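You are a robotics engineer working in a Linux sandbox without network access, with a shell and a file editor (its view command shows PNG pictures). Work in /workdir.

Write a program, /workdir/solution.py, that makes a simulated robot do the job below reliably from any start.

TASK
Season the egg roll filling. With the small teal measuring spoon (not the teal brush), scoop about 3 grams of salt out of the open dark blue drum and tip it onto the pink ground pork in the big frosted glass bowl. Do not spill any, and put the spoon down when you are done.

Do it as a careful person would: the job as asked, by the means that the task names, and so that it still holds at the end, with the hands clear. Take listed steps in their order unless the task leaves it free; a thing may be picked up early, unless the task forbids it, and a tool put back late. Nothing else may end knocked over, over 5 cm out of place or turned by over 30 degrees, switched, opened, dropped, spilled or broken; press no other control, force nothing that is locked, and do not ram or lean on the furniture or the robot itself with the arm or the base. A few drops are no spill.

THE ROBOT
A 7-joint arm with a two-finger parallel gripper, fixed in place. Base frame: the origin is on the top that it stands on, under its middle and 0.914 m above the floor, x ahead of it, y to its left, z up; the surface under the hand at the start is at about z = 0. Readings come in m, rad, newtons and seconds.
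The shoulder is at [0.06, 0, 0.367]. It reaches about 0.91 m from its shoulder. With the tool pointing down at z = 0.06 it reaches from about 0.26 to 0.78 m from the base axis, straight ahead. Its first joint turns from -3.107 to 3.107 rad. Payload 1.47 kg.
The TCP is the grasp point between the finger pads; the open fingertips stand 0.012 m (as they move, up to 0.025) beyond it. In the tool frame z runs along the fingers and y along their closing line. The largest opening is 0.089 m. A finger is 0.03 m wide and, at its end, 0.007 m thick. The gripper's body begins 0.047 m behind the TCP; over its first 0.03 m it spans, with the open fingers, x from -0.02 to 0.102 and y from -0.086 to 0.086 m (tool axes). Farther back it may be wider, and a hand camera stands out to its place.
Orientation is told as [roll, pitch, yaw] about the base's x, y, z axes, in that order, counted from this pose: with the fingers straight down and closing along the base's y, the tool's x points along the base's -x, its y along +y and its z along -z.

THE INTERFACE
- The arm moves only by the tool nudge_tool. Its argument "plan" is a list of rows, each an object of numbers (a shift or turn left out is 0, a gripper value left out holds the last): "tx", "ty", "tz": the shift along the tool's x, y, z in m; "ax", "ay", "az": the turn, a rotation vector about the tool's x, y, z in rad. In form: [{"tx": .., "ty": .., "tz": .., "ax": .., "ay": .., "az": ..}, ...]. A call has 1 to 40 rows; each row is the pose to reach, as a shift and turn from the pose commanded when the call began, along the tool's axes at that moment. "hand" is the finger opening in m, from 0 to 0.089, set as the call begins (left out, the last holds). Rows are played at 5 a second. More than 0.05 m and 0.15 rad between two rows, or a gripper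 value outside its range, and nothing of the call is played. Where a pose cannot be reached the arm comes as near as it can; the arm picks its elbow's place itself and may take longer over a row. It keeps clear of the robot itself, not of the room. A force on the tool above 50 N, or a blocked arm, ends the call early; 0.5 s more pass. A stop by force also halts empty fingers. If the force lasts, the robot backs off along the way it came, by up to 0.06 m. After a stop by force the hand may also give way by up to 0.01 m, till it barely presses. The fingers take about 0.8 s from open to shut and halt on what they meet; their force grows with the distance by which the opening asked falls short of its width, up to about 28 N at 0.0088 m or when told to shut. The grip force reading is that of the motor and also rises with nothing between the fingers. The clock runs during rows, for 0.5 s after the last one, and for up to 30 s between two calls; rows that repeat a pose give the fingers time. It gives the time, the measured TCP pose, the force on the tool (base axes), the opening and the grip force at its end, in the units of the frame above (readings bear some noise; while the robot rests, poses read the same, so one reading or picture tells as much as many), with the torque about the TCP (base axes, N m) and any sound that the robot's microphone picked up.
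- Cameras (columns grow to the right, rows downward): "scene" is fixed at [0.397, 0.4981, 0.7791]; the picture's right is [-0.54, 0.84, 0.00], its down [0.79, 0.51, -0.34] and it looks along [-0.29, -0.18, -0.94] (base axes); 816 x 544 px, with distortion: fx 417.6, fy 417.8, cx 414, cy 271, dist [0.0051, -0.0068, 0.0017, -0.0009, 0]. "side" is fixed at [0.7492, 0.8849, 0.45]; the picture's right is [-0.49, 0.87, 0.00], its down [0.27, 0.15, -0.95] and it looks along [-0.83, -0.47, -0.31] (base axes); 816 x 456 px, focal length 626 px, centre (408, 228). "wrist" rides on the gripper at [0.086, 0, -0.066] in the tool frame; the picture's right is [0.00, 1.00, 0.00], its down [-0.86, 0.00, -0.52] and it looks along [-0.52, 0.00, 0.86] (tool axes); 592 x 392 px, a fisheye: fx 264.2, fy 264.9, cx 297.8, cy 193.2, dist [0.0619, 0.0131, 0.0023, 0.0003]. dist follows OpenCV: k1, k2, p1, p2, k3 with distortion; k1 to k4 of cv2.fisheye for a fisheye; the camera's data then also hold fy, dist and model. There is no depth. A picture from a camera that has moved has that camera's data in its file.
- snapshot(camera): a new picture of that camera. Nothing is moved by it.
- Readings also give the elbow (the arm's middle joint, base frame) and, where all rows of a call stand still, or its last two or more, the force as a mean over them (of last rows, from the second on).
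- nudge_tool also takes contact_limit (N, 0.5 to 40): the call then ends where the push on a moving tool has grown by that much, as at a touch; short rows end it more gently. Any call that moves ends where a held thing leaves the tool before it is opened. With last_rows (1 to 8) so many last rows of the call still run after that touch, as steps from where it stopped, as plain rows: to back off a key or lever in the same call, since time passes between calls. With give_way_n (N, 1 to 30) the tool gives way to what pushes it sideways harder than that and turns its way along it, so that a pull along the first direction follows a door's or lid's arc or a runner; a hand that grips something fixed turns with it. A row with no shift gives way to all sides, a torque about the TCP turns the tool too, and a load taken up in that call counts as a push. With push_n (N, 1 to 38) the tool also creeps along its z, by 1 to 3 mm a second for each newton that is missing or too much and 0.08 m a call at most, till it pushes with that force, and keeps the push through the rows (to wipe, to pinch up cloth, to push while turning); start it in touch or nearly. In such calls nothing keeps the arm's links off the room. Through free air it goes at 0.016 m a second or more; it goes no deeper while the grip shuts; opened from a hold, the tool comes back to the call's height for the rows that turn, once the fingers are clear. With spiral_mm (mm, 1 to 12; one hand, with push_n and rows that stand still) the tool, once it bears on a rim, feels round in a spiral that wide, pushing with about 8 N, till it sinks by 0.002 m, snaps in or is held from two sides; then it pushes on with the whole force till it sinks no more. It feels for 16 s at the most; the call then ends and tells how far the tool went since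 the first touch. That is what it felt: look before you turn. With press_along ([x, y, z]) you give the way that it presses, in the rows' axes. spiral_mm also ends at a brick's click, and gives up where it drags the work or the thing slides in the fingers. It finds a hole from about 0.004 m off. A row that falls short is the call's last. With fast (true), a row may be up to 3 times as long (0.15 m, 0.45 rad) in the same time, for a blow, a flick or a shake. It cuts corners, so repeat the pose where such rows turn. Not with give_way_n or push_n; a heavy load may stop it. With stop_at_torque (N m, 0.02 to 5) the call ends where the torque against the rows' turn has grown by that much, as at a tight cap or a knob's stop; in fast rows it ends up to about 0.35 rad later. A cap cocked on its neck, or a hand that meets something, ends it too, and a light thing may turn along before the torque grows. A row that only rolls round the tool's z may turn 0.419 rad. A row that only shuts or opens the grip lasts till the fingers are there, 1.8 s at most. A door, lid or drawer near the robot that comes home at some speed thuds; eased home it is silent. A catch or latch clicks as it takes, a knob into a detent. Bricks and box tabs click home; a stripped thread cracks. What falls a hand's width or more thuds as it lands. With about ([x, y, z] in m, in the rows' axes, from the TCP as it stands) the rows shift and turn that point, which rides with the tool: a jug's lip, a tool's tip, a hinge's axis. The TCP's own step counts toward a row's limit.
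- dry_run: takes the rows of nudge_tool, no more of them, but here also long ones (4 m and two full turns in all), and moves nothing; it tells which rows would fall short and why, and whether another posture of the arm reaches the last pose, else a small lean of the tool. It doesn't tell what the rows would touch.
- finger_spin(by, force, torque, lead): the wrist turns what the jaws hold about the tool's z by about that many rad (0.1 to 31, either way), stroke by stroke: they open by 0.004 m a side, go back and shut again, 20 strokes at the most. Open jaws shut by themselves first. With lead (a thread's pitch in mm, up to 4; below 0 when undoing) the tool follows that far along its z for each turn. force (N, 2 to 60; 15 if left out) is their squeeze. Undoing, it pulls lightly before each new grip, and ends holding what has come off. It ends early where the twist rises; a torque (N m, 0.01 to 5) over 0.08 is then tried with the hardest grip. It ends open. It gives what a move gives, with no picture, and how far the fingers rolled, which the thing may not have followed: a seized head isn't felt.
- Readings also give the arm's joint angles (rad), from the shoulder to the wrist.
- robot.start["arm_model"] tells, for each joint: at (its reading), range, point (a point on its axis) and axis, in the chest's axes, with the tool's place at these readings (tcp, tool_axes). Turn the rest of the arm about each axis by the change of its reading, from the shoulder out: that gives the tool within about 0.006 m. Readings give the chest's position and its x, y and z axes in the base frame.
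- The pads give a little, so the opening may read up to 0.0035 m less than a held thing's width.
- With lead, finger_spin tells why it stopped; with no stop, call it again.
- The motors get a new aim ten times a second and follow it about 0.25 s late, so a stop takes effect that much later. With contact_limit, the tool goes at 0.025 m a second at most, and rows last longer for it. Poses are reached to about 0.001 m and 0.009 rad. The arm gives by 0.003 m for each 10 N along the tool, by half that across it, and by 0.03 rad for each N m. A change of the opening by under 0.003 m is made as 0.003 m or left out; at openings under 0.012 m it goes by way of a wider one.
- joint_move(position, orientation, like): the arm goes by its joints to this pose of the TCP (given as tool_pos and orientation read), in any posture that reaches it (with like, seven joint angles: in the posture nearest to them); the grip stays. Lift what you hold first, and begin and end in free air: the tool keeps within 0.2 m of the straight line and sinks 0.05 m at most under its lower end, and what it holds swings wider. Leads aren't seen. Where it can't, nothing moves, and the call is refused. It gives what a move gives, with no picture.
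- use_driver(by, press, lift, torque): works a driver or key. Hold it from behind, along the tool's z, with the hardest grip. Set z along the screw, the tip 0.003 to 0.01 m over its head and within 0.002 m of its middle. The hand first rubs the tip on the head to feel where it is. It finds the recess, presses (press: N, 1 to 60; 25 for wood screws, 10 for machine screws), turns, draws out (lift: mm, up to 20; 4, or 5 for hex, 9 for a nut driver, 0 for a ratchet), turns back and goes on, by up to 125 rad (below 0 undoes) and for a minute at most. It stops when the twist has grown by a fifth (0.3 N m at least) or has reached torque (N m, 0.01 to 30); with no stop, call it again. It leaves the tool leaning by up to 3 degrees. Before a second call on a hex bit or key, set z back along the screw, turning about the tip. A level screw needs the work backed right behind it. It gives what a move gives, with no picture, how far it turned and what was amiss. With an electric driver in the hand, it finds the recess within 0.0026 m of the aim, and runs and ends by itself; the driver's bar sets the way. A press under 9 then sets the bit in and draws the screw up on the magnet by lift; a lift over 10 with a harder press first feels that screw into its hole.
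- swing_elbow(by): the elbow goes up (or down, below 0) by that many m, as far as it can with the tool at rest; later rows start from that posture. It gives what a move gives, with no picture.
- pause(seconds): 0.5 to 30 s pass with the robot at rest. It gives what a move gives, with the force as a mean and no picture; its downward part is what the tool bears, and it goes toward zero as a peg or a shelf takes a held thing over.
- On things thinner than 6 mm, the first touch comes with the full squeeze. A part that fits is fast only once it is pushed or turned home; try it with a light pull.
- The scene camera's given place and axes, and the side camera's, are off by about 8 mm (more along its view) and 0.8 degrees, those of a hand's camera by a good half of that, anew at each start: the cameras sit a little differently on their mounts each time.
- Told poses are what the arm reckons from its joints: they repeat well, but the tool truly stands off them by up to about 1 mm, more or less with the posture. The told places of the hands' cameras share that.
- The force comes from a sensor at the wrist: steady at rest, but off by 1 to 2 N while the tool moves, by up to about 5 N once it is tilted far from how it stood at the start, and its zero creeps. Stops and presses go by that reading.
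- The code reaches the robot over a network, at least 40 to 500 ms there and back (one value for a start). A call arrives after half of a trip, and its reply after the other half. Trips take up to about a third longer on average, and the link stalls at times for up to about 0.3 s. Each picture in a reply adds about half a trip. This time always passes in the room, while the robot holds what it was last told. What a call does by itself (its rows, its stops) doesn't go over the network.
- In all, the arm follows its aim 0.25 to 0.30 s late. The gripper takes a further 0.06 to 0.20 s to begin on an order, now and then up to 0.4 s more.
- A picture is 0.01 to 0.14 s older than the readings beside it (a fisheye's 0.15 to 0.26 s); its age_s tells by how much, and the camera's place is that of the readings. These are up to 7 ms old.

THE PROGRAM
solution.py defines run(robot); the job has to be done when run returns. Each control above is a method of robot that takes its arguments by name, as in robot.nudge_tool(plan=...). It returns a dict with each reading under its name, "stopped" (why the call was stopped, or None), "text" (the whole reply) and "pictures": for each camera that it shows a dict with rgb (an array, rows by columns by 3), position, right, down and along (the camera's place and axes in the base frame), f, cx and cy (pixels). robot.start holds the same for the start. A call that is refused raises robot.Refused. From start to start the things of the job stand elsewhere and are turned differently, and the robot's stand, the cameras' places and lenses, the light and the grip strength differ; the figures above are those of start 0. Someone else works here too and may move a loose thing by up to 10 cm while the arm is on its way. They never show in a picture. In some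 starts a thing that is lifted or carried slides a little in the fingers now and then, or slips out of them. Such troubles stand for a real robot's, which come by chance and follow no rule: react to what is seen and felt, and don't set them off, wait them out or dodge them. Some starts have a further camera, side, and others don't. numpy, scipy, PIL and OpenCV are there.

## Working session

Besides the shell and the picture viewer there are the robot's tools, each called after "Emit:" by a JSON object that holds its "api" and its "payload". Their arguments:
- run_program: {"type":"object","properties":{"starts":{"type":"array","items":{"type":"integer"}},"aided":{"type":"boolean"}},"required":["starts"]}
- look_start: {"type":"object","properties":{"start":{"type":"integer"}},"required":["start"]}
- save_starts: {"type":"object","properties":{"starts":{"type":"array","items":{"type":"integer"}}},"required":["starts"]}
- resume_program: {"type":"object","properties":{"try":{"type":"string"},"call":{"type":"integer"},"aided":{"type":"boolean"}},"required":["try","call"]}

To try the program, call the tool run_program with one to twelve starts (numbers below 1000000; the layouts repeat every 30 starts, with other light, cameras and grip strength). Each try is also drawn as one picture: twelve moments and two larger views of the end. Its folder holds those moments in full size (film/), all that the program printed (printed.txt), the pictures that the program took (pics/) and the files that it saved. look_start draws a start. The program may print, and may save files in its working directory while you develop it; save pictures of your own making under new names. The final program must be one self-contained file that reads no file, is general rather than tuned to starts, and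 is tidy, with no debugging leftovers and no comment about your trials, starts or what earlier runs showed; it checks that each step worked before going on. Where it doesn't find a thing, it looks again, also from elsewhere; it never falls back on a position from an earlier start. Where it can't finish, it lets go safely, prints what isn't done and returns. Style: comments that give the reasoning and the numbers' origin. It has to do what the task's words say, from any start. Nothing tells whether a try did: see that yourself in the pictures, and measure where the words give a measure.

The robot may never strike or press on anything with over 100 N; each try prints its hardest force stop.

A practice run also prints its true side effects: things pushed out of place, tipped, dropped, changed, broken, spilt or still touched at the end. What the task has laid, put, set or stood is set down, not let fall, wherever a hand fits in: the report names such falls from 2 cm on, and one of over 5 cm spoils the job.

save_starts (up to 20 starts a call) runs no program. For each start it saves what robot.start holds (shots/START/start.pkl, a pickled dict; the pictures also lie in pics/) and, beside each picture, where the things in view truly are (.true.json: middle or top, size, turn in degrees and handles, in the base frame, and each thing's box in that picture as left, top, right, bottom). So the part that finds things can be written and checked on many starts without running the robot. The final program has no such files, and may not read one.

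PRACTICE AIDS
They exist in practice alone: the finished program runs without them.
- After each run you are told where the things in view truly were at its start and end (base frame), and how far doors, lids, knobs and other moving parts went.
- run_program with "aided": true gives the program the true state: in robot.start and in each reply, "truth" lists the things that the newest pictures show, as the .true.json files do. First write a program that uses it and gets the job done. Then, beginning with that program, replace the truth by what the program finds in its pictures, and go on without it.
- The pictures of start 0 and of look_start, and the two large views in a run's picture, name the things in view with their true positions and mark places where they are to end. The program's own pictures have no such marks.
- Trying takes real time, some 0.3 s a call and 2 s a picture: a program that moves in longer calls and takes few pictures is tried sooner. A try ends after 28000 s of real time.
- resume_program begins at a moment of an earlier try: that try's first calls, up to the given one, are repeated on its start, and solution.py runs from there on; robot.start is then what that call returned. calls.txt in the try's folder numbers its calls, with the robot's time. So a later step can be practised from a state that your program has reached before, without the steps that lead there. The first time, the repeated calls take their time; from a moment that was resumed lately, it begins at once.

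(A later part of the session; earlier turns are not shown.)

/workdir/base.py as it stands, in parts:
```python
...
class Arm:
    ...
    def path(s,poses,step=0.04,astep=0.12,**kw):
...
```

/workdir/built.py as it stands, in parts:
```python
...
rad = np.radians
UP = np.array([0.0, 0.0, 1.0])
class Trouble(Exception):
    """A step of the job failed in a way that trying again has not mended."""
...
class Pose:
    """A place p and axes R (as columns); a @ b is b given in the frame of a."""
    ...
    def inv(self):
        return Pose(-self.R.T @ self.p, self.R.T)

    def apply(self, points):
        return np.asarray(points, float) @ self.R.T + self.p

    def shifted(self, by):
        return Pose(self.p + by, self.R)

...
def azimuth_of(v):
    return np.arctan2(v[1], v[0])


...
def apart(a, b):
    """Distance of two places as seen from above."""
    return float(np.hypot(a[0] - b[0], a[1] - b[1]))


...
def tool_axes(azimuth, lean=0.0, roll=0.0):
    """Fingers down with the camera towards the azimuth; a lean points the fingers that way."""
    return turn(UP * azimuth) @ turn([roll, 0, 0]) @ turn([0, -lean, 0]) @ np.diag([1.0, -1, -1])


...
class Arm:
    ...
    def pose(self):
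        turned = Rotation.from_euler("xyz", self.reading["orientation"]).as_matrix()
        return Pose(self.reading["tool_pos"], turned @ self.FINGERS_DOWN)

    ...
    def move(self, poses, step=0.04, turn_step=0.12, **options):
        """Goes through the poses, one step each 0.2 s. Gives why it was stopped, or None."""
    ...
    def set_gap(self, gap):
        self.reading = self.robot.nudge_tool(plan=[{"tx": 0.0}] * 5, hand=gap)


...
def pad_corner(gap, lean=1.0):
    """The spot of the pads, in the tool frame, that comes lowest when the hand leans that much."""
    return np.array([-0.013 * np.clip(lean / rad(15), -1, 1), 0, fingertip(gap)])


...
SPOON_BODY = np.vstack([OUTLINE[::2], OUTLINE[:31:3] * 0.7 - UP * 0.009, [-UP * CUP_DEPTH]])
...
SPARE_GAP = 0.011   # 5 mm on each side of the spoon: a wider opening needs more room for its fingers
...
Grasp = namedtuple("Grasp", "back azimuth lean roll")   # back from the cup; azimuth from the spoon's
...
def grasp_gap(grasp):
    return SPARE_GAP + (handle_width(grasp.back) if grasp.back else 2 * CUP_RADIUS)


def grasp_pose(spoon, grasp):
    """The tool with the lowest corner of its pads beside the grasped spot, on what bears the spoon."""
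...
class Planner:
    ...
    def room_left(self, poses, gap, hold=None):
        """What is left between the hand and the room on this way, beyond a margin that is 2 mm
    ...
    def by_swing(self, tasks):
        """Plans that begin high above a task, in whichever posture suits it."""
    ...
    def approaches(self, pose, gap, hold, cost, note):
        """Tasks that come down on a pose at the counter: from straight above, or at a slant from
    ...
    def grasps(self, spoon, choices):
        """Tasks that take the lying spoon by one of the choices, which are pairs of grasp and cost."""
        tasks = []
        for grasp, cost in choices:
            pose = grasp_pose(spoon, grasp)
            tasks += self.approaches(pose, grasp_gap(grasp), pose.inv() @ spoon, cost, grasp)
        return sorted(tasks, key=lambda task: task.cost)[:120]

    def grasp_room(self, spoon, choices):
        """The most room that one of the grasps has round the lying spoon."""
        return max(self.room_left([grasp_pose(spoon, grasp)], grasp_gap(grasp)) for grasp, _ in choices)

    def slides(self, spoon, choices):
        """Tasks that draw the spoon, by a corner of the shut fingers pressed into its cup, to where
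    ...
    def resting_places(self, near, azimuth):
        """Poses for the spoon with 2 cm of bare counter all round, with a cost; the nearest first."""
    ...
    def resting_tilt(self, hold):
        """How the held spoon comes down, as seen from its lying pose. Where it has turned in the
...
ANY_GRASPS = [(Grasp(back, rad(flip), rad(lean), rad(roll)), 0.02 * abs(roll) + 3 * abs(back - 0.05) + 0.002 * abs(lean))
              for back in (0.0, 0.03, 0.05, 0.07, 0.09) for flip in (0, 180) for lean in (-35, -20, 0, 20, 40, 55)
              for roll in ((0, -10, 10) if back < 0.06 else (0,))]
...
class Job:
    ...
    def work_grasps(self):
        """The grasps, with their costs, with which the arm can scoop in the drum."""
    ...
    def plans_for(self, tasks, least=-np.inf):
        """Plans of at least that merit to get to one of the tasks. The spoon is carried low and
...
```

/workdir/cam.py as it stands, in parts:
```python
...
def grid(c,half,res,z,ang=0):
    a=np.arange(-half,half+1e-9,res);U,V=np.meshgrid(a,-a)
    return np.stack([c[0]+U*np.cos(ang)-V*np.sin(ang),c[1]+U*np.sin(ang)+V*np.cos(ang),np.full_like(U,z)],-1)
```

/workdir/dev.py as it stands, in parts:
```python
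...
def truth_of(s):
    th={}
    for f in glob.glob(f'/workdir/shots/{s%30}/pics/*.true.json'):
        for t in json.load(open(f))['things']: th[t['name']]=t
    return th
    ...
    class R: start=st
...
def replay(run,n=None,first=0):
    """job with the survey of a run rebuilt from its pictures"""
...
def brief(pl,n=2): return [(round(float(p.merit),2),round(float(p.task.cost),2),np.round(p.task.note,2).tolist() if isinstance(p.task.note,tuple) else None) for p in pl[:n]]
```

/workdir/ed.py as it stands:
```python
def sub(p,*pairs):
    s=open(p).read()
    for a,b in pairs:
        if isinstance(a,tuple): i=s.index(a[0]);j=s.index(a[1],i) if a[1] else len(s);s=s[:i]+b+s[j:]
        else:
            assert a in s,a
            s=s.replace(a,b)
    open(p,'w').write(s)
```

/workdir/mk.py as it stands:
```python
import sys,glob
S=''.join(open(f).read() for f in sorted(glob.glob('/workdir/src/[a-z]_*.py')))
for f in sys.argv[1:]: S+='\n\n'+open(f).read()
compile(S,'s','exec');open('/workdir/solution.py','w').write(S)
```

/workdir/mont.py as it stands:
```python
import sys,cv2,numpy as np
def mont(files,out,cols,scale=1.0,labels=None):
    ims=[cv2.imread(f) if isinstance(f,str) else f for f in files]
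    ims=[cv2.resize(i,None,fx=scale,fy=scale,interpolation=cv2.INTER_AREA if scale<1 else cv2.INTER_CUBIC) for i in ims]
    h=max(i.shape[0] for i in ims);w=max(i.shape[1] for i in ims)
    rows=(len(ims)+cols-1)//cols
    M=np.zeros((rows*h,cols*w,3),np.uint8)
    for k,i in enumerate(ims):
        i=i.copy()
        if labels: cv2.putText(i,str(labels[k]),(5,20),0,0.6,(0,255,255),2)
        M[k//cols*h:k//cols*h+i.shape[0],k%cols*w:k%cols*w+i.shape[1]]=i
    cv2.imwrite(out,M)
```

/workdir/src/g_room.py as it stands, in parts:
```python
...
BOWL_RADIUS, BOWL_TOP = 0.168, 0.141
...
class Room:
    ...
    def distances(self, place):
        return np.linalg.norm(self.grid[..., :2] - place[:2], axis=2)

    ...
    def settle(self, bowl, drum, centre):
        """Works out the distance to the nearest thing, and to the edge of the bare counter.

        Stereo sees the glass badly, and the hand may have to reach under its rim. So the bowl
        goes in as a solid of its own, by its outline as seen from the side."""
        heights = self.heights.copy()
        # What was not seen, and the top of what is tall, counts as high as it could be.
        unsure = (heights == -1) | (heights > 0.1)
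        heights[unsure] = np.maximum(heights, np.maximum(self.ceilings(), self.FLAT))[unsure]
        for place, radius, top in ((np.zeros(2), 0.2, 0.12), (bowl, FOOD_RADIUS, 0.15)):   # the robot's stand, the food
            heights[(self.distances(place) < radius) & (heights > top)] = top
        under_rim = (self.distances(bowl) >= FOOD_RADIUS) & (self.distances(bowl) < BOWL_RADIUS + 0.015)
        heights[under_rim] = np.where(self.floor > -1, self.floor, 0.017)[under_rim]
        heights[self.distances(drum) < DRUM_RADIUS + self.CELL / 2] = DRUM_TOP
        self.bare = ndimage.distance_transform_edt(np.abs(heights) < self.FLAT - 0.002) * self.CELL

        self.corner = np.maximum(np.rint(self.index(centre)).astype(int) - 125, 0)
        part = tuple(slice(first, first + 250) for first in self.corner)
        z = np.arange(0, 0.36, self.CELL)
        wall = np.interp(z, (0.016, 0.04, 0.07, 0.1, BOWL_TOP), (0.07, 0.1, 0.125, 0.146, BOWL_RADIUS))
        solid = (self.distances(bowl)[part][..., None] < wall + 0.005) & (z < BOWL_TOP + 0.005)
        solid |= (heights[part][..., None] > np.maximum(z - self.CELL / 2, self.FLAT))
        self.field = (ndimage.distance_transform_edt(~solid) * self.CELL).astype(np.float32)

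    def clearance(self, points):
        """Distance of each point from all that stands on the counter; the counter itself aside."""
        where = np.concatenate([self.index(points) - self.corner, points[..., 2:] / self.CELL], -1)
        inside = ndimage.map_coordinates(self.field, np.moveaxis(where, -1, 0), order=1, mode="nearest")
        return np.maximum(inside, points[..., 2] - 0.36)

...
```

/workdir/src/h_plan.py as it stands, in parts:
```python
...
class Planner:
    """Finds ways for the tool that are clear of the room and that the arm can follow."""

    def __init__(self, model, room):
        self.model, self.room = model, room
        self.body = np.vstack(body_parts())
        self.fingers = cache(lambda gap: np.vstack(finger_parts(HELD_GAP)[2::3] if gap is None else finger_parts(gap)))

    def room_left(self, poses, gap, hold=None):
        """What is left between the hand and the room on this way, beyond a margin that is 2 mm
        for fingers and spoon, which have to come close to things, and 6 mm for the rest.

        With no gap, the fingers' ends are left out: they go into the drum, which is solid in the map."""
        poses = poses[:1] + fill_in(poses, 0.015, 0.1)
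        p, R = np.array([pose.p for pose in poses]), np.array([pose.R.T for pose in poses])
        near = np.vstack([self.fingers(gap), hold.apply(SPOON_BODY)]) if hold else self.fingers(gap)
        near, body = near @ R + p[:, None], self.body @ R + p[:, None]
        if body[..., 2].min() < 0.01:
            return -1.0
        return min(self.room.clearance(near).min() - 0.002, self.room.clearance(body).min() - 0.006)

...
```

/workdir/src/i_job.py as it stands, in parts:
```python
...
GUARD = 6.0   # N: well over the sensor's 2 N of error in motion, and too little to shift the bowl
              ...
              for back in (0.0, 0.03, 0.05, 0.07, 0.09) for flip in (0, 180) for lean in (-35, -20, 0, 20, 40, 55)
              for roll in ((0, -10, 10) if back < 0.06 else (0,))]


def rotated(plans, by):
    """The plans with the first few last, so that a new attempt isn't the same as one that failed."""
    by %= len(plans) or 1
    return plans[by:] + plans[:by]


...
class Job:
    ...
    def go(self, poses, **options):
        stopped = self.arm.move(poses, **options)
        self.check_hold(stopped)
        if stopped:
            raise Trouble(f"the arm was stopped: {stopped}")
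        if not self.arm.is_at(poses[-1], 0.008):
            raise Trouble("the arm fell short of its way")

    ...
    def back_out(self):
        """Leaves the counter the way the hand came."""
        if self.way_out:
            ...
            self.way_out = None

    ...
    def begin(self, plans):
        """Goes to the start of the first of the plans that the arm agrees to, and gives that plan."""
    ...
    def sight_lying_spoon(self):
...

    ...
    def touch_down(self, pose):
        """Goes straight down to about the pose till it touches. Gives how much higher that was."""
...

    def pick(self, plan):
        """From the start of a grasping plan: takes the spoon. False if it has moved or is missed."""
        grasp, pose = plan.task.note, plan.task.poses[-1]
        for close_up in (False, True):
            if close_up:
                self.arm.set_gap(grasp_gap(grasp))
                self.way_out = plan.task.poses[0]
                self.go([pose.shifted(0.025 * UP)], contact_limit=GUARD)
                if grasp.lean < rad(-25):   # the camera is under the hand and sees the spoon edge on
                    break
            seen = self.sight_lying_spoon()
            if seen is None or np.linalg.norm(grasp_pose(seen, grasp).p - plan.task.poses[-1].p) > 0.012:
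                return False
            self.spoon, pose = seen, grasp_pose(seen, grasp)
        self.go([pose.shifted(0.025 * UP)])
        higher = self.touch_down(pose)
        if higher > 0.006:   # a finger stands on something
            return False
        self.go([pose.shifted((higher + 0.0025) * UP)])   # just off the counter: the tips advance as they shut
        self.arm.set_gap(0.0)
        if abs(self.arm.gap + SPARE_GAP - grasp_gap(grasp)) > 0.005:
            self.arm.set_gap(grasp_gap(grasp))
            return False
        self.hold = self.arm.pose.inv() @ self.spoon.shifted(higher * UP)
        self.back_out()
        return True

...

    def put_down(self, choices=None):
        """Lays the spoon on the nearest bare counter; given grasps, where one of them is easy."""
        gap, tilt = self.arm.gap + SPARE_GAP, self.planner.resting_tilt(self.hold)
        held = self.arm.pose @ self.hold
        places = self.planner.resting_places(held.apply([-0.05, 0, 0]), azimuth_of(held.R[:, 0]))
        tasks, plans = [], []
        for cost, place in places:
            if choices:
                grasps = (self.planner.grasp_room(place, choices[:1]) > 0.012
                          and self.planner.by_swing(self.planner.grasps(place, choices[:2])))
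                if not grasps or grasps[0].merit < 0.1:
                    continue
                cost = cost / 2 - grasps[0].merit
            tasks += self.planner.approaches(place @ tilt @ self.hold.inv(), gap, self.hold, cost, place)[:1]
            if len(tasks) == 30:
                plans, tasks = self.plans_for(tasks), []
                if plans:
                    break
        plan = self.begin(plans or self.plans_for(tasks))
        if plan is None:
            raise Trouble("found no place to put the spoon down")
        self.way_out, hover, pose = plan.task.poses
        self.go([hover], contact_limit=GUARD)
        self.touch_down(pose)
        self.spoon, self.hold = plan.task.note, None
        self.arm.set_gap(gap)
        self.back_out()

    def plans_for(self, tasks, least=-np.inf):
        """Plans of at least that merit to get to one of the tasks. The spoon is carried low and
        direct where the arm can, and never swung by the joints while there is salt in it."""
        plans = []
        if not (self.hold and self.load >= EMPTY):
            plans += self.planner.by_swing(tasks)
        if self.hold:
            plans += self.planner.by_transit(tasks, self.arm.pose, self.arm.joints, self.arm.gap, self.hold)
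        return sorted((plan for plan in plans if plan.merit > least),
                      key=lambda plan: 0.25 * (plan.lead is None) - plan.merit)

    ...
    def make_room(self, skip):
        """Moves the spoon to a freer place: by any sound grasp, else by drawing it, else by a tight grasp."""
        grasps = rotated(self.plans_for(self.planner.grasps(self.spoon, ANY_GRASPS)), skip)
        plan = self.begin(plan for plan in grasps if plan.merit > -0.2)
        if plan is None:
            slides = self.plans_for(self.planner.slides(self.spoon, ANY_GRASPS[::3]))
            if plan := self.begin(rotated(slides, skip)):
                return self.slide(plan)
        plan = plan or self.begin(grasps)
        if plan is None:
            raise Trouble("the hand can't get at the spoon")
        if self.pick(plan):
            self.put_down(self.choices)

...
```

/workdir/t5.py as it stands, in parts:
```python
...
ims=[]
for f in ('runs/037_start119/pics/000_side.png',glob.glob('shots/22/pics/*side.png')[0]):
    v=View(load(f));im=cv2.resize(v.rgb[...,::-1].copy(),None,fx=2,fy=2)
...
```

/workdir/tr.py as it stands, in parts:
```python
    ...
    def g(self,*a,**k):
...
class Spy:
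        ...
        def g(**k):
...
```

View /workdir/v/a.png

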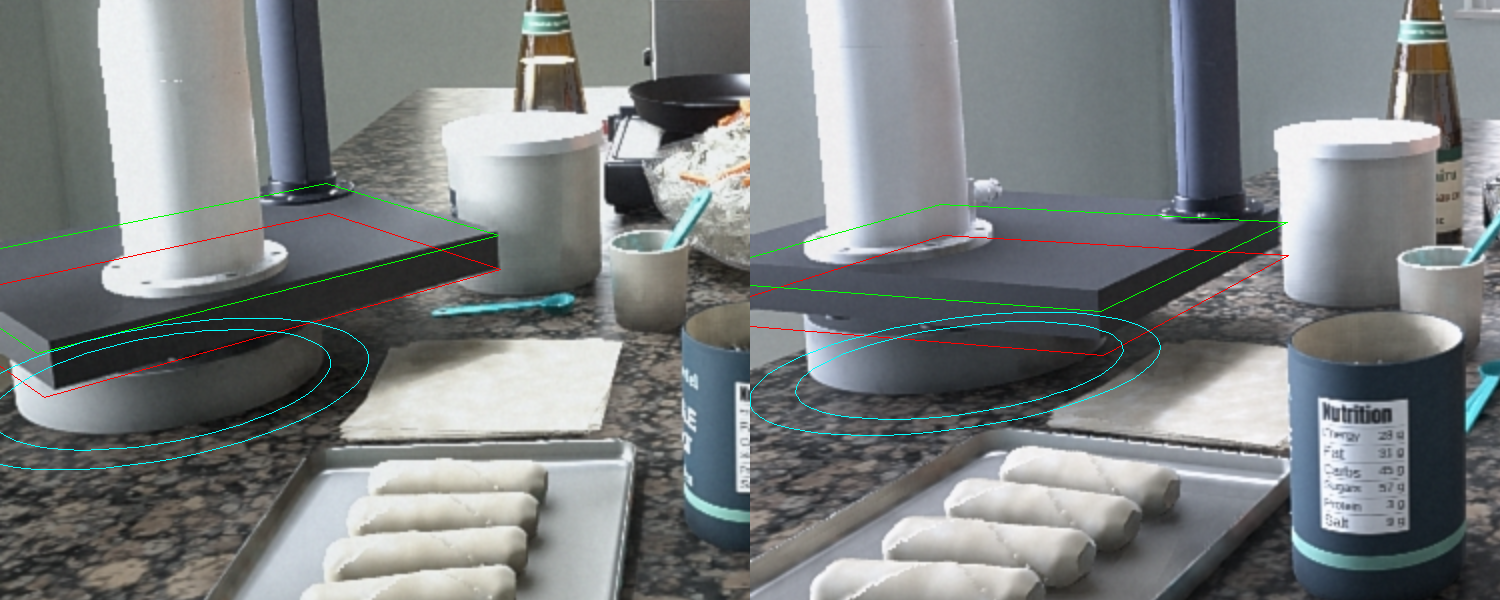

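```bash
cd /workdir; cat > /tmp/e.py <<'E'
import sys;sys.path.insert(0,'/workdir')
from ed import sub
sub('src/g_room.py',
('''        solid = (self.distances(bowl)[part][..., None] < wall + 0.005) & (z < BOWL_TOP + 0.005)
        solid |= (heights[part][..., None] > np.maximum(z - self.CELL / 2, self.FLAT))
''','''        solid = heights[part][..., None] > np.maximum(z - self.CELL / 2, self.FLAT)
        # The robot's plate, 0.28 by 0.35 m, stands out from its round foot 0.07 m over the counter.
        plate = (np.abs(self.grid[..., :2] - [0, 0.045]) < [0.152, 0.187]).all(2) & (heights < 0.125)
        solid[(plate & (self.distances(np.zeros(2)) > 0.135))[part]] &= z > 0.065
        solid |= (self.distances(bowl)[part][..., None] < wall + 0.005) & (z < BOWL_TOP + 0.005)
'''))
E
python /tmp/e.py; cat > t4.py <<'E'
from dev import *
job=replay('runs/037_start119')
P=job.planner;R=job.room
print(job.spoon.p,R.clearance(job.spoon.apply(SPOON_BODY)).min())
ch=job.work_grasps()
for name,t in (('work',P.grasps(job.spoon,ch)),('any',P.grasps(job.spoon,ANY_GRASPS)),('slide',P.slides(job.spoon,ANY_GRASPS[::3]))):
    print(name,len(t),brief(job.plans_for(t),4))
r=sorted((round(P.room_left([grasp_pose(job.spoon,g)],grasp_gap(g)),4),np.round([g.back,*np.degrees(g[1:])],2).tolist()) for g,_ in ANY_GRASPS)[::-1];print(r[:8])
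r=[]
for azimuth, lean, roll in product(rad(np.arange(0, 360, 10)), rad([55, 42, 30,20,-20, -35]), rad([0, -15, 15])):
    Rr = tool_axes(azimuth, lean, roll);pose = Pose(job.spoon.p - 0.009 * UP - Rr @ pad_corner(0.0, lean), Rr)
    r.append((round(P.room_left([pose],0.0),4),np.degrees([azimuth,lean,roll]).round().tolist()))
print(sorted(r)[::-1][:20])
E
python t4.py
```

```text
[0.1124 0.2925 0.0145] 0.018596041947603226
work 0 []
any 0 []
slide 0 []
[(np.float64(-0.002), [0.0, 180.0, 20.0, -10.0]), (np.float64(-0.002), [0.0, 0.0, 0.0, 10.0]), (np.float64(-0.006), [0.09, 180.0, 55.0, 0.0]), (np.float64(-0.006), [0.09, 180.0, 40.0, 0.0]), (np.float64(-0.006), [0.09, 180.0, 20.0, 0.0]), (np.float64(-0.006), [0.09, 180.0, 0.0, 0.0]), (np.float64(-0.006), [0.09, 180.0, -20.0, 0.0]), (np.float64(-0.006), [0.09, 180.0, -35.0, 0.0])]
[(np.float64(0.004), [210.0, 20.0, -15.0]), (np.float64(0.0013), [210.0, 20.0, 0.0]), (np.float64(0.0011), [200.0, 20.0, -15.0]), (np.float64(0.0005), [220.0, 20.0, -15.0]), (np.float64(-0.002), [230.0, 20.0, -15.0]), (np.float64(-0.0022), [300.0, -20.0, 0.0]), (np.float64(-0.0039), [220.0, 20.0, 0.0]), (np.float64(-0.0047), [200.0, 20.0, 0.0]), (np.float64(-0.0056), [0.0, -20.0, 0.0]), (np.float64(-0.0059), [200.0, 30.0, -15.0]), (np.float64(-0.006), [350.0, 55.0, 15.0]), (np.float64(-0.006), [350.0, 55.0, 0.0]), (np.float64(-0.006), [350.0, 55.0, -15.0]), (np.float64(-0.006), [350.0, 42.0, 15.0]), (np.float64(-0.006), [350.0, 42.0, 0.0]), (np.float64(-0.006), [350.0, 42.0, -15.0]), (np.float64(-0.006), [350.0, 30.0, 15.0]), (np.float64(-0.006), [350.0, 30.0, 0.0]), (np.float64(-0.006), [350.0, 30.0, -15.0]), (np.float64(-0.006), [350.0, 20.0, 15.0])]
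```

```bash
cd /workdir; cat > t4.py <<'E'
from dev import *
job=replay('runs/037_start119')
P=job.planner;R=job.room
r=[]
for back,az,lean,roll in product((0,),range(0,360,10),range(-40,60,10),range(-15,16,5)):
    g=Grasp(back,rad(az),rad(lean),rad(roll))
    r.append((round(float(P.room_left([grasp_pose(job.spoon,g)],grasp_gap(g))),4),az+43,lean,roll))
print('cup',sorted(r)[::-1][:20])
r=[]
for back,az,lean,roll in product((0.02,0.03,0.04,.05),(-20,-10,0,10,20,160,170,180,190,200),range(-40,60,10),range(-25,26,5)):
    g=Grasp(back,rad(az),rad(lean),rad(roll))
    r.append((round(float(P.room_left([grasp_pose(job.spoon,g)],grasp_gap(g))),4),back,az,lean,roll))
print('neck',sorted(r)[::-1][:20])
r=[]
for azimuth, lean, roll in product(rad(np.arange(0, 360, 10)), rad(np.arange(-40,60,10)), rad(np.arange(-30,31,10))):
    Rr = tool_axes(azimuth, lean, roll);pose = Pose(job.spoon.p - 0.009 * UP - Rr @ pad_corner(0.0, lean), Rr)
    r.append((round(float(P.room_left([pose],0.0)),4),*np.degrees([azimuth,lean,roll]).round().tolist()))
print('tow',sorted(r)[::-1][:20])
for k,t in truth_of(29).items():
    if any(w in k for w in('corn','brush','spoon')): print(k,t['centre'],t['size'])
E
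python t4.py
```

```text
cup [(0.0013, 203, 20, -15), (0.0012, 203, 10, -10), (0.0008, 203, 20, -10), (0.0008, 203, 10, -5), (0.0008, 193, 20, -10), (0.0003, 203, 20, -5), (-0.0002, 213, 20, -15), (-0.0012, 213, 20, -10), (-0.0019, 213, 20, -5), (-0.0019, 213, 10, -15), (-0.002, 393, 0, 10), (-0.002, 373, 0, 5), (-0.002, 243, 10, -10), (-0.002, 243, 10, -15), (-0.002, 233, 10, -10), (-0.002, 233, 10, -15), (-0.002, 223, 20, -5), (-0.002, 223, 20, -10), (-0.002, 223, 20, -15), (-0.002, 223, 10, -10)]
neck [(0.0014, 0.02, 180, 20, -25), (0.0005, 0.02, 200, 20, -25), (-0.0004, 0.03, 190, 20, -25), (-0.0005, 0.02, 180, 20, -20), (-0.0007, 0.04, 200, 20, -25), (-0.001, 0.03, 200, 20, -25), (-0.0013, 0.02, 10, -10, 25), (-0.002, 0.04, 200, 20, -20), (-0.002, 0.03, 200, 20, -20), (-0.002, 0.03, 190, 30, -15), (-0.002, 0.03, 190, 20, -20), (-0.002, 0.02, 200, 20, -20), (-0.002, 0.02, 200, 10, -15), (-0.002, 0.02, 190, 20, -15), (-0.002, 0.02, 190, 20, -20), (-0.002, 0.02, 190, 10, -15), (-0.002, 0.02, 180, 20, -15), (-0.002, 0.02, 170, 20, -10), (-0.002, 0.02, 20, 0, 20), (-0.002, 0.02, 20, 0, 15)]
tow [(0.0032, 210.0, 20.0, -20.0), (0.0031, 210.0, 20.0, -10.0), (0.0017, 200.0, 20.0, -10.0), (0.0013, 210.0, 20.0, 0.0), (0.0008, 220.0, 20.0, -10.0), (0.0007, 210.0, 20.0, -30.0), (0.0001, 220.0, 10.0, -10.0), (0.0, 230.0, 10.0, -10.0), (-0.0001, 220.0, 20.0, -20.0), (-0.0001, 190.0, 20.0, -10.0), (-0.0004, 30.0, 0.0, 10.0), (-0.0006, 60.0, 0.0, 20.0), (-0.0009, 210.0, 10.0, -10.0), (-0.0009, 50.0, 0.0, 20.0), (-0.0009, 40.0, 0.0, 20.0), (-0.001, 200.0, 20.0, -20.0), (-0.001, 200.0, 10.0, -10.0), (-0.001, 40.0, 0.0, 10.0), (-0.0012, 230.0, 10.0, -20.0), (-0.0014, 230.0, 20.0, -10.0)]
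teal measuring spoon [0.079, 0.26, 0.003] [0.13, 0.031, 0.014]
teal pastry brush [0.198, 0.356, 0.062] [0.082, 0.028, 0.118]
brush cup [0.191, 0.339, 0.038] [0.072, 0.07, 0.075]
```

```bash
cd /workdir; cat > /tmp/e.py <<'E'
import sys;sys.path.insert(0,'/workdir')
from ed import sub
sub('src/g_room.py',
('''        self.field = (ndimage.distance_transform_edt(~solid) * self.CELL).astype(np.float32)
''','''        inside = ndimage.distance_transform_edt(solid) - solid
        self.field = ((ndimage.distance_transform_edt(~solid) - inside) * self.CELL).astype(np.float32)
'''))
sub('src/h_plan.py',
('''    def __init__(self, model, room):
        self.model, self.room = model, room
''','''    def __init__(self, model, room, daring=0.0):
        self.model, self.room, self.daring = model, room, daring
'''),
('return min(self.room.clearance(near).min() - 0.002, self.room.clearance(body).min() - 0.006)',
 'return self.daring + min(self.room.clearance(near).min() - 0.002, self.room.clearance(body).min() - 0.006)'))
E
python /tmp/e.py; cat > t4.py <<'E'
from dev import *
job=replay('runs/037_start119')
R=job.room
TG=[(Grasp(0.0,rad(az+flip),rad(lean),rad(roll)),0.01*abs(roll)+0.002*abs(az)) for az in range(-45,46,15) for flip in (0,180) for lean in range(-30,51,10) for roll in (-14,-7,0,7,14)]
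for d in (0,0.003,0.006):
    P=Planner(job.arm.model,R,d);t=time.time()
    T=P.grasps(job.spoon,TG);pl=job.plans_for(T)
    print(d,len(T),len(pl),round(time.time()-t))
    for p in pl[:5]: print('  ',round(p.merit,2),np.degrees(p.task.note[1:]).round(),(p.task.poses[1].p-p.task.poses[-1].p).round(3),round(P.room_left(p.task.poses,.042,p.task.poses[-1].inv()@job.spoon)-d,4),p.end.round(1))
E
python t4.py
```

```text
0 1 0 0
0.003 6 4 0
   -0.04 [-15.   0.   7.] [0.042 0.042 0.13 ] -0.0029 [ 0.9  0.5  0.6  2.8  0.8 -0.2  0.2]
   -0.22 [150.  20.  -7.] [0.042 0.042 0.13 ] -0.0027 [ 1.1  0.7 -0.2  2.3 -2.2 -0.5 -0.2]
   -0.27 [180.  20. -14.] [0.042 0.042 0.13 ] -0.0021 [-0.7 -0.9  2.   2.5  1.5  1.2  2.4]
   -0.38 [180.  20. -14.] [0.042 0.042 0.13 ] -0.0021 [-0.9 -0.7  2.2  2.5  1.4  1.   2.5]
0.006 14 12 1
   0.03 [-15.   0.   7.] [0.042 0.042 0.13 ] -0.0029 [ 0.9  0.5  0.6  2.8  0.8 -0.2  0.2]
   -0.06 [  0. -10.  14.] [0.042 0.042 0.13 ] -0.0054 [ 1.1  0.4  0.3  2.7  1.1  0.2 -0.5]
   -0.07 [-30. -10.   7.] [0.042 0.042 0.13 ] -0.0058 [ 0.8  0.4  0.6  2.8  0.7 -0.1  0.4]
   -0.07 [-30. -10.   7.] [0.042 0.042 0.13 ] -0.0058 [ 1.   0.4  0.4  2.7  1.2  0.  -0.1]
   -0.11 [-15. -10.  14.] [0.042 0.042 0.13 ] -0.0058 [ 1.3  0.4  0.1  2.7  1.5  0.2 -0.6]
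```

```bash
cd /workdir; cat > /tmp/e.py <<'E'
import sys;sys.path.insert(0,'/workdir')
from ed import sub
sub('src/i_job.py',
('''              for roll in ((0, -10, 10) if back < 0.06 else (0,))]
''','''              for roll in ((0, -10, 10) if back < 0.06 else (0,))]
# For the tightest places: the cup is round, so the hand needn't stand square to the handle.
CUP_GRASPS = [(Grasp(0.0, rad(flip + askew), rad(lean), rad(roll)), 0.01 * abs(roll) + 0.002 * abs(askew))
              for flip in (0, 180) for askew in range(-45, 46, 15) for lean in range(-30, 51, 10)
              for roll in (-14, -7, 0, 7, 14)]
'''),
(('''        grasp, pose = plan.task.note, plan.task.poses[-1]
        for close_up''','''        self.go([pose.shifted(0.025 * UP)])
        higher'''),'''        grasp, (self.way_out, hover, planned) = plan.task.note, plan.task.poses
        seen = self.sight_lying_spoon()
        self.arm.set_gap(grasp_gap(grasp))
        if self.arm.move([hover], contact_limit=GUARD):
            return False
        if grasp.lean > rad(-25):   # else the camera is under the hand and sees the spoon edge on
            seen = self.sight_lying_spoon() or seen
        if seen is None or apart(grasp_pose(seen, grasp).p, planned.p) > 0.012:
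            return False
        self.spoon, pose = seen, grasp_pose(seen, grasp)
'''),
(('    def put_down(self','    def plans_for'),'''    def ways_down(self, choices=None):
        """Plans to lay the spoon on the nearest bare counter; given grasps, where one of them is easy."""
        gap, tilt = self.arm.gap + SPARE_GAP, self.planner.resting_tilt(self.hold)
        held, tasks = self.arm.pose @ self.hold, []
        for cost, place in self.planner.resting_places(held.apply([-0.05, 0, 0]), azimuth_of(held.R[:, 0])):
            if choices:
                grasps = (self.planner.grasp_room(place, choices[:1]) > 0.012
                          and self.planner.by_swing(self.planner.grasps(place, choices[:2])))
                if not grasps or grasps[0].merit < 0.1:
                    continue
                cost = cost / 2 - grasps[0].merit
            tasks += self.planner.approaches(place @ tilt @ self.hold.inv(), gap, self.hold, cost, place)[:1]
            if len(tasks) == 30:
                yield from self.plans_for(tasks)[:6]
                tasks = []
        yield from self.plans_for(tasks)

    def put_down(self, choices=None):
        gap = self.arm.gap + SPARE_GAP
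        plan = (choices and self.begin(self.ways_down(choices))) or self.begin(self.ways_down())
        if plan is None:
            raise Trouble("found no place to put the spoon down")
        self.way_out, hover, pose = plan.task.poses
        self.go([hover], contact_limit=GUARD)
        self.touch_down(pose)
        self.spoon, self.hold = plan.task.note, None
        self.arm.set_gap(gap)
        self.back_out()

'''),
('''        plan = plan or self.begin(grasps)
        if plan is None:
''','''            # Stereo makes things about 5 mm fatter than they are, which the last resort makes use of.
            tight = Planner(self.arm.model, self.room, daring=0.006).grasps(self.spoon, ANY_GRASPS + CUP_GRASPS)
            plan = self.begin(rotated(self.plans_for(tight), skip))
        if plan is None:
'''),
)
E
python /tmp/e.py; python mk.py tr.py
```

```text
(no output)
```

Emit:
{"api": "run_program", "payload": {"starts": [119]}}

```text
start 119: the program ran to its end; ended at 464 s after 193 calls; force stops 0; side effects: none; picture: runs/038_start119/film.png
truly, at the start (base frame, m): teal measuring spoon middle [0.079, 0.26, 0.003], turned -137.0 degrees; salt drum middle [0.509, 0.142, 0.064], turned -45.0 degrees; frosted glass bowl middle [0.492, 0.464, 0.078], turned -45.0 degrees; egg roll middle [0.39, -0.008, 0.018], turned 45.0 degrees; egg roll middle [0.358, 0.024, 0.018], turned 42.0 degrees; egg roll middle [0.422, -0.04, 0.018], turned 48.0 degrees; egg roll middle [0.454, -0.072, 0.018], turned 51.0 degrees; steel tray middle [0.424, -0.042, 0.009], turned -45.0 degrees; egg middle [0.727, 0.018, 0.025], turned -56.0 degrees; egg roll wrapper middle [0.212, 0.155, 0.005], its own corners [[0.085, 0.166, 0.003], [0.199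, 0.029, 0.005], [0.336, 0.143, 0.005], [0.222, 0.28, 0.004]], 100% lying open; egg roll wrapper middle [0.211, 0.15, 0.004], its own corners [[0.084, 0.14, 0.004], [0.217, 0.024, 0.004], [0.335, 0.158, 0.004], [0.201, 0.275, 0.004]], 100% lying open; egg roll wrapper middle [0.214, 0.152, 0.002], its own corners [[0.086, 0.147, 0.002], [0.216, 0.025, 0.001], [0.339, 0.155, 0.002], [0.209, 0.277, 0.002]], 100% lying open; egg roll wrapper middle [0.209, 0.155, 0.003], its own corners [[0.081, 0.161, 0.002], [0.2, 0.029, 0.002], [0.334, 0.148, 0.003], [0.214, 0.28, 0.002]], 100% lying open; egg roll wrapper middle [0.211, 0.152, 0.001], its own corners [[0.083, 0.154, 0.001], [0.206, 0.026, 0.001], [0.335, 0.149, 0.001], [0.212, 0.278, 0.001]], 100% lying open
truly, at the end (base frame, m): teal measuring spoon middle [0.37, 0.243, 0.003], turned 140.0 degrees; salt drum middle [0.509, 0.142, 0.064], turned -45.0 degrees; frosted glass bowl middle [0.492, 0.464, 0.078], turned -45.0 degrees; teal pastry brush middle [0.198, 0.356, 0.062], turned 64.0 degrees; brush cup middle [0.191, 0.339, 0.038], turned -45.0 degrees; egg roll wrapper middle [0.212, 0.155, 0.005], its own corners [[0.085, 0.166, 0.003], [0.199, 0.029, 0.005], [0.336, 0.143, 0.005], [0.222, 0.28, 0.004]], 100% lying open; egg roll wrapper middle [0.211, 0.15, 0.004], its own corners [[0.084, 0.14, 0.004], [0.217, 0.024, 0.004], [0.335, 0.158, 0.004], [0.201, 0.275, 0.004]], 100% lying open; egg roll wrapper middle [0.214, 0.152, 0.002], its own corners [[0.086, 0.147, 0.002], [0.216, 0.025, 0.001], [0.339, 0.155, 0.002], [0.209, 0.277, 0.002]], 100% lying open; egg roll wrapper middle [0.209, 0.155, 0.003], its own corners [[0.081, 0.161, 0.002], [0.2, 0.029, 0.002], [0.334, 0.148, 0.003], [0.214, 0.28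, 0.002]], 100% lying open; egg roll wrapper middle [0.211, 0.152, 0.001], its own corners [[0.083, 0.154, 0.001], [0.206, 0.026, 0.001], [0.335, 0.149, 0.001], [0.212, 0.278, 0.001]], 100% lying open; egg roll middle [0.358, 0.024, 0.018], turned 42.0 degrees
65 surve ; 87 begin ; 87 begin ; 87 begin ; 94 begin 0.04 sw [0.0,-0.26,0.0,0.12]; 116 pick True; 116 begin ; 125 begin 0.01 tr [0.34,0.26]; 139 put_d ; 144 find_ [0.34, 0.259]; 144 begin ; 151 begin 0.42 sw [0.05,0.0,0.0,0.0]; 172 pick True; 184 begin 0.55 tr [0.28,0.32]; 198 put_d ; 204 find_ [0.278, 0.316]; 215 begin 0.22 sw [0.08,0.0,0.79,0.0]; 237 pick True; 259 begin 0.23 sw [5.76,0.96]; 261 check 4; 273 check 5; stroke 0.0040 0.76; stroke 0.0051 1.38; stroke 0.0058 1.36; 310 check 4; stroke 0.0069 1.36; 323 check 5; stroke 0.0082 2.51; stroke 0.0084 3.46; 340 begin 0.07 tr ; 355 turn_ True; 361 begin 0.37 tr [5.5,0.96]; stroke 0.0082 0.50; stroke 0.0094 1.35; stroke 0.0102 2.19; stroke 0.0104 3.04; 420 begin 0.31 tr ; 421 check 9; bowl [0.49  0.401 0.179] 3.08; 437 check 13; 437 turn_ True; 442 begin -0.06 tr [0.41,0.21]; 456 put_d ; 462 find_ [0.404, 0.21]; About 3.0 g of salt are on the pork, and the spoon is put down.
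```

View /workdir/runs/038_start119/film.png

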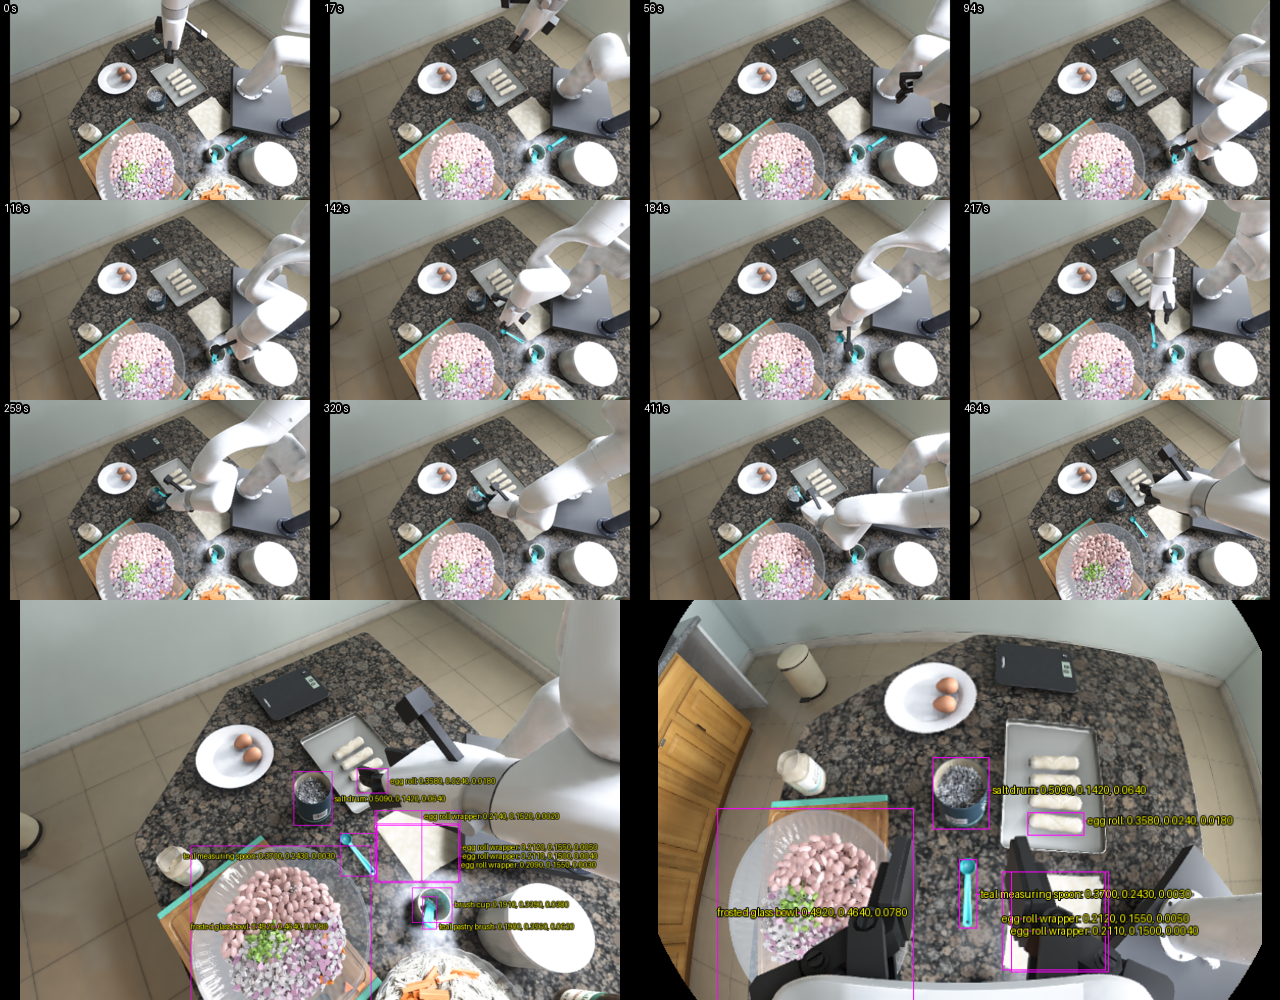

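```bash
cd /workdir; cat cups.py; python cups.py 037_start108 037_start105 037_start113 037_start117 038_start119
```

```text
"""cups.py RUN... : rectified close-ups of the held cup, with reading"""
from dev import *
def cups(run,first=0):
    f=f'v/C{os.path.basename(run)}.pkl'
    if os.path.exists(f): return pickle.load(open(f,'rb'))
    s,V=wrist_views(run,0.015);out=[]
    resumed=not os.path.exists(run+"/pics/000_wrist.png")
    try: mount=Pose([0,0,0],np.eye(3)) if resumed else replay(run,4).mount
    except Exception: mount=pickle.load(open(f'v/J{os.path.basename(run)}_0.pkl','rb'))[1]
    sp=Pose([0,0,CUP_DEPTH],spoon_axes(0,REST_DIP));hold=None
    H=[grasp_pose(sp,Grasp(b,0,rad(l),0)).inv()@sp for l in (45,60,30) for b in (.075,.055,.04)]
    for k,v in enumerate(V):
        if k<12 and not resumed: continue
        v.pose=v.told@mount;best=(None,[0])
        if (teal(v)[1][250:330,280:320]>.3).mean()<.3: continue
        for h in ([hold] if hold else [])+H:
            r=fit_spoon([v],v.tool@h,np.array([.01,.003,.004,.03,.08,.03]))
            if r[1][0]>best[1][0]: best=r
            if best[1][0]>.85: break
        if best[1][0]>.6:
            hold=v.tool.inv()@best[0];out.append((k,v,best[0]))
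    pickle.dump(out,open(f,'wb'));return out
def crop(v,p,n=150): return v.sample(p.apply(plane_grid([0,0],.0195,.039/n,0)))[0][::-1,::-1,::-1].copy()
if __name__=='__main__':
    ims=[];L=[]
    for r in sys.argv[1:]:
        for run in sorted(glob.glob('runs/'+r+'*')):
            for k,v,p in cups(run):
                ims.append(crop(v,p,140));L.append(f"{run.split('start')[1]}:{k} {count_grains(v,p):.1f}")
    mont(ims,'v/a.png',10,1,L)
```

View /workdir/v/a.png

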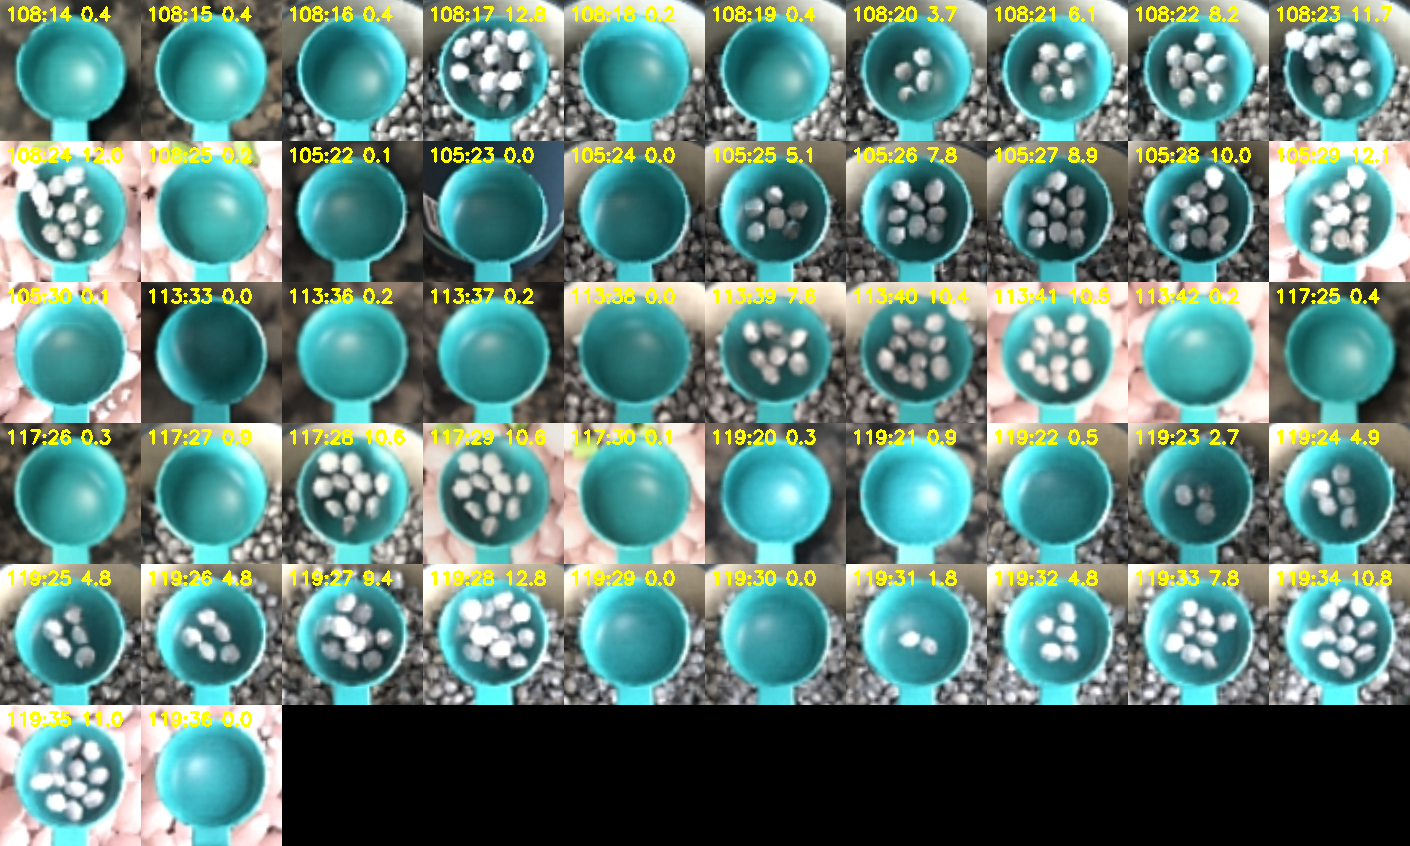

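```bash
cd /workdir; cp -r src src_bak6b
```

```text
(no output)
```

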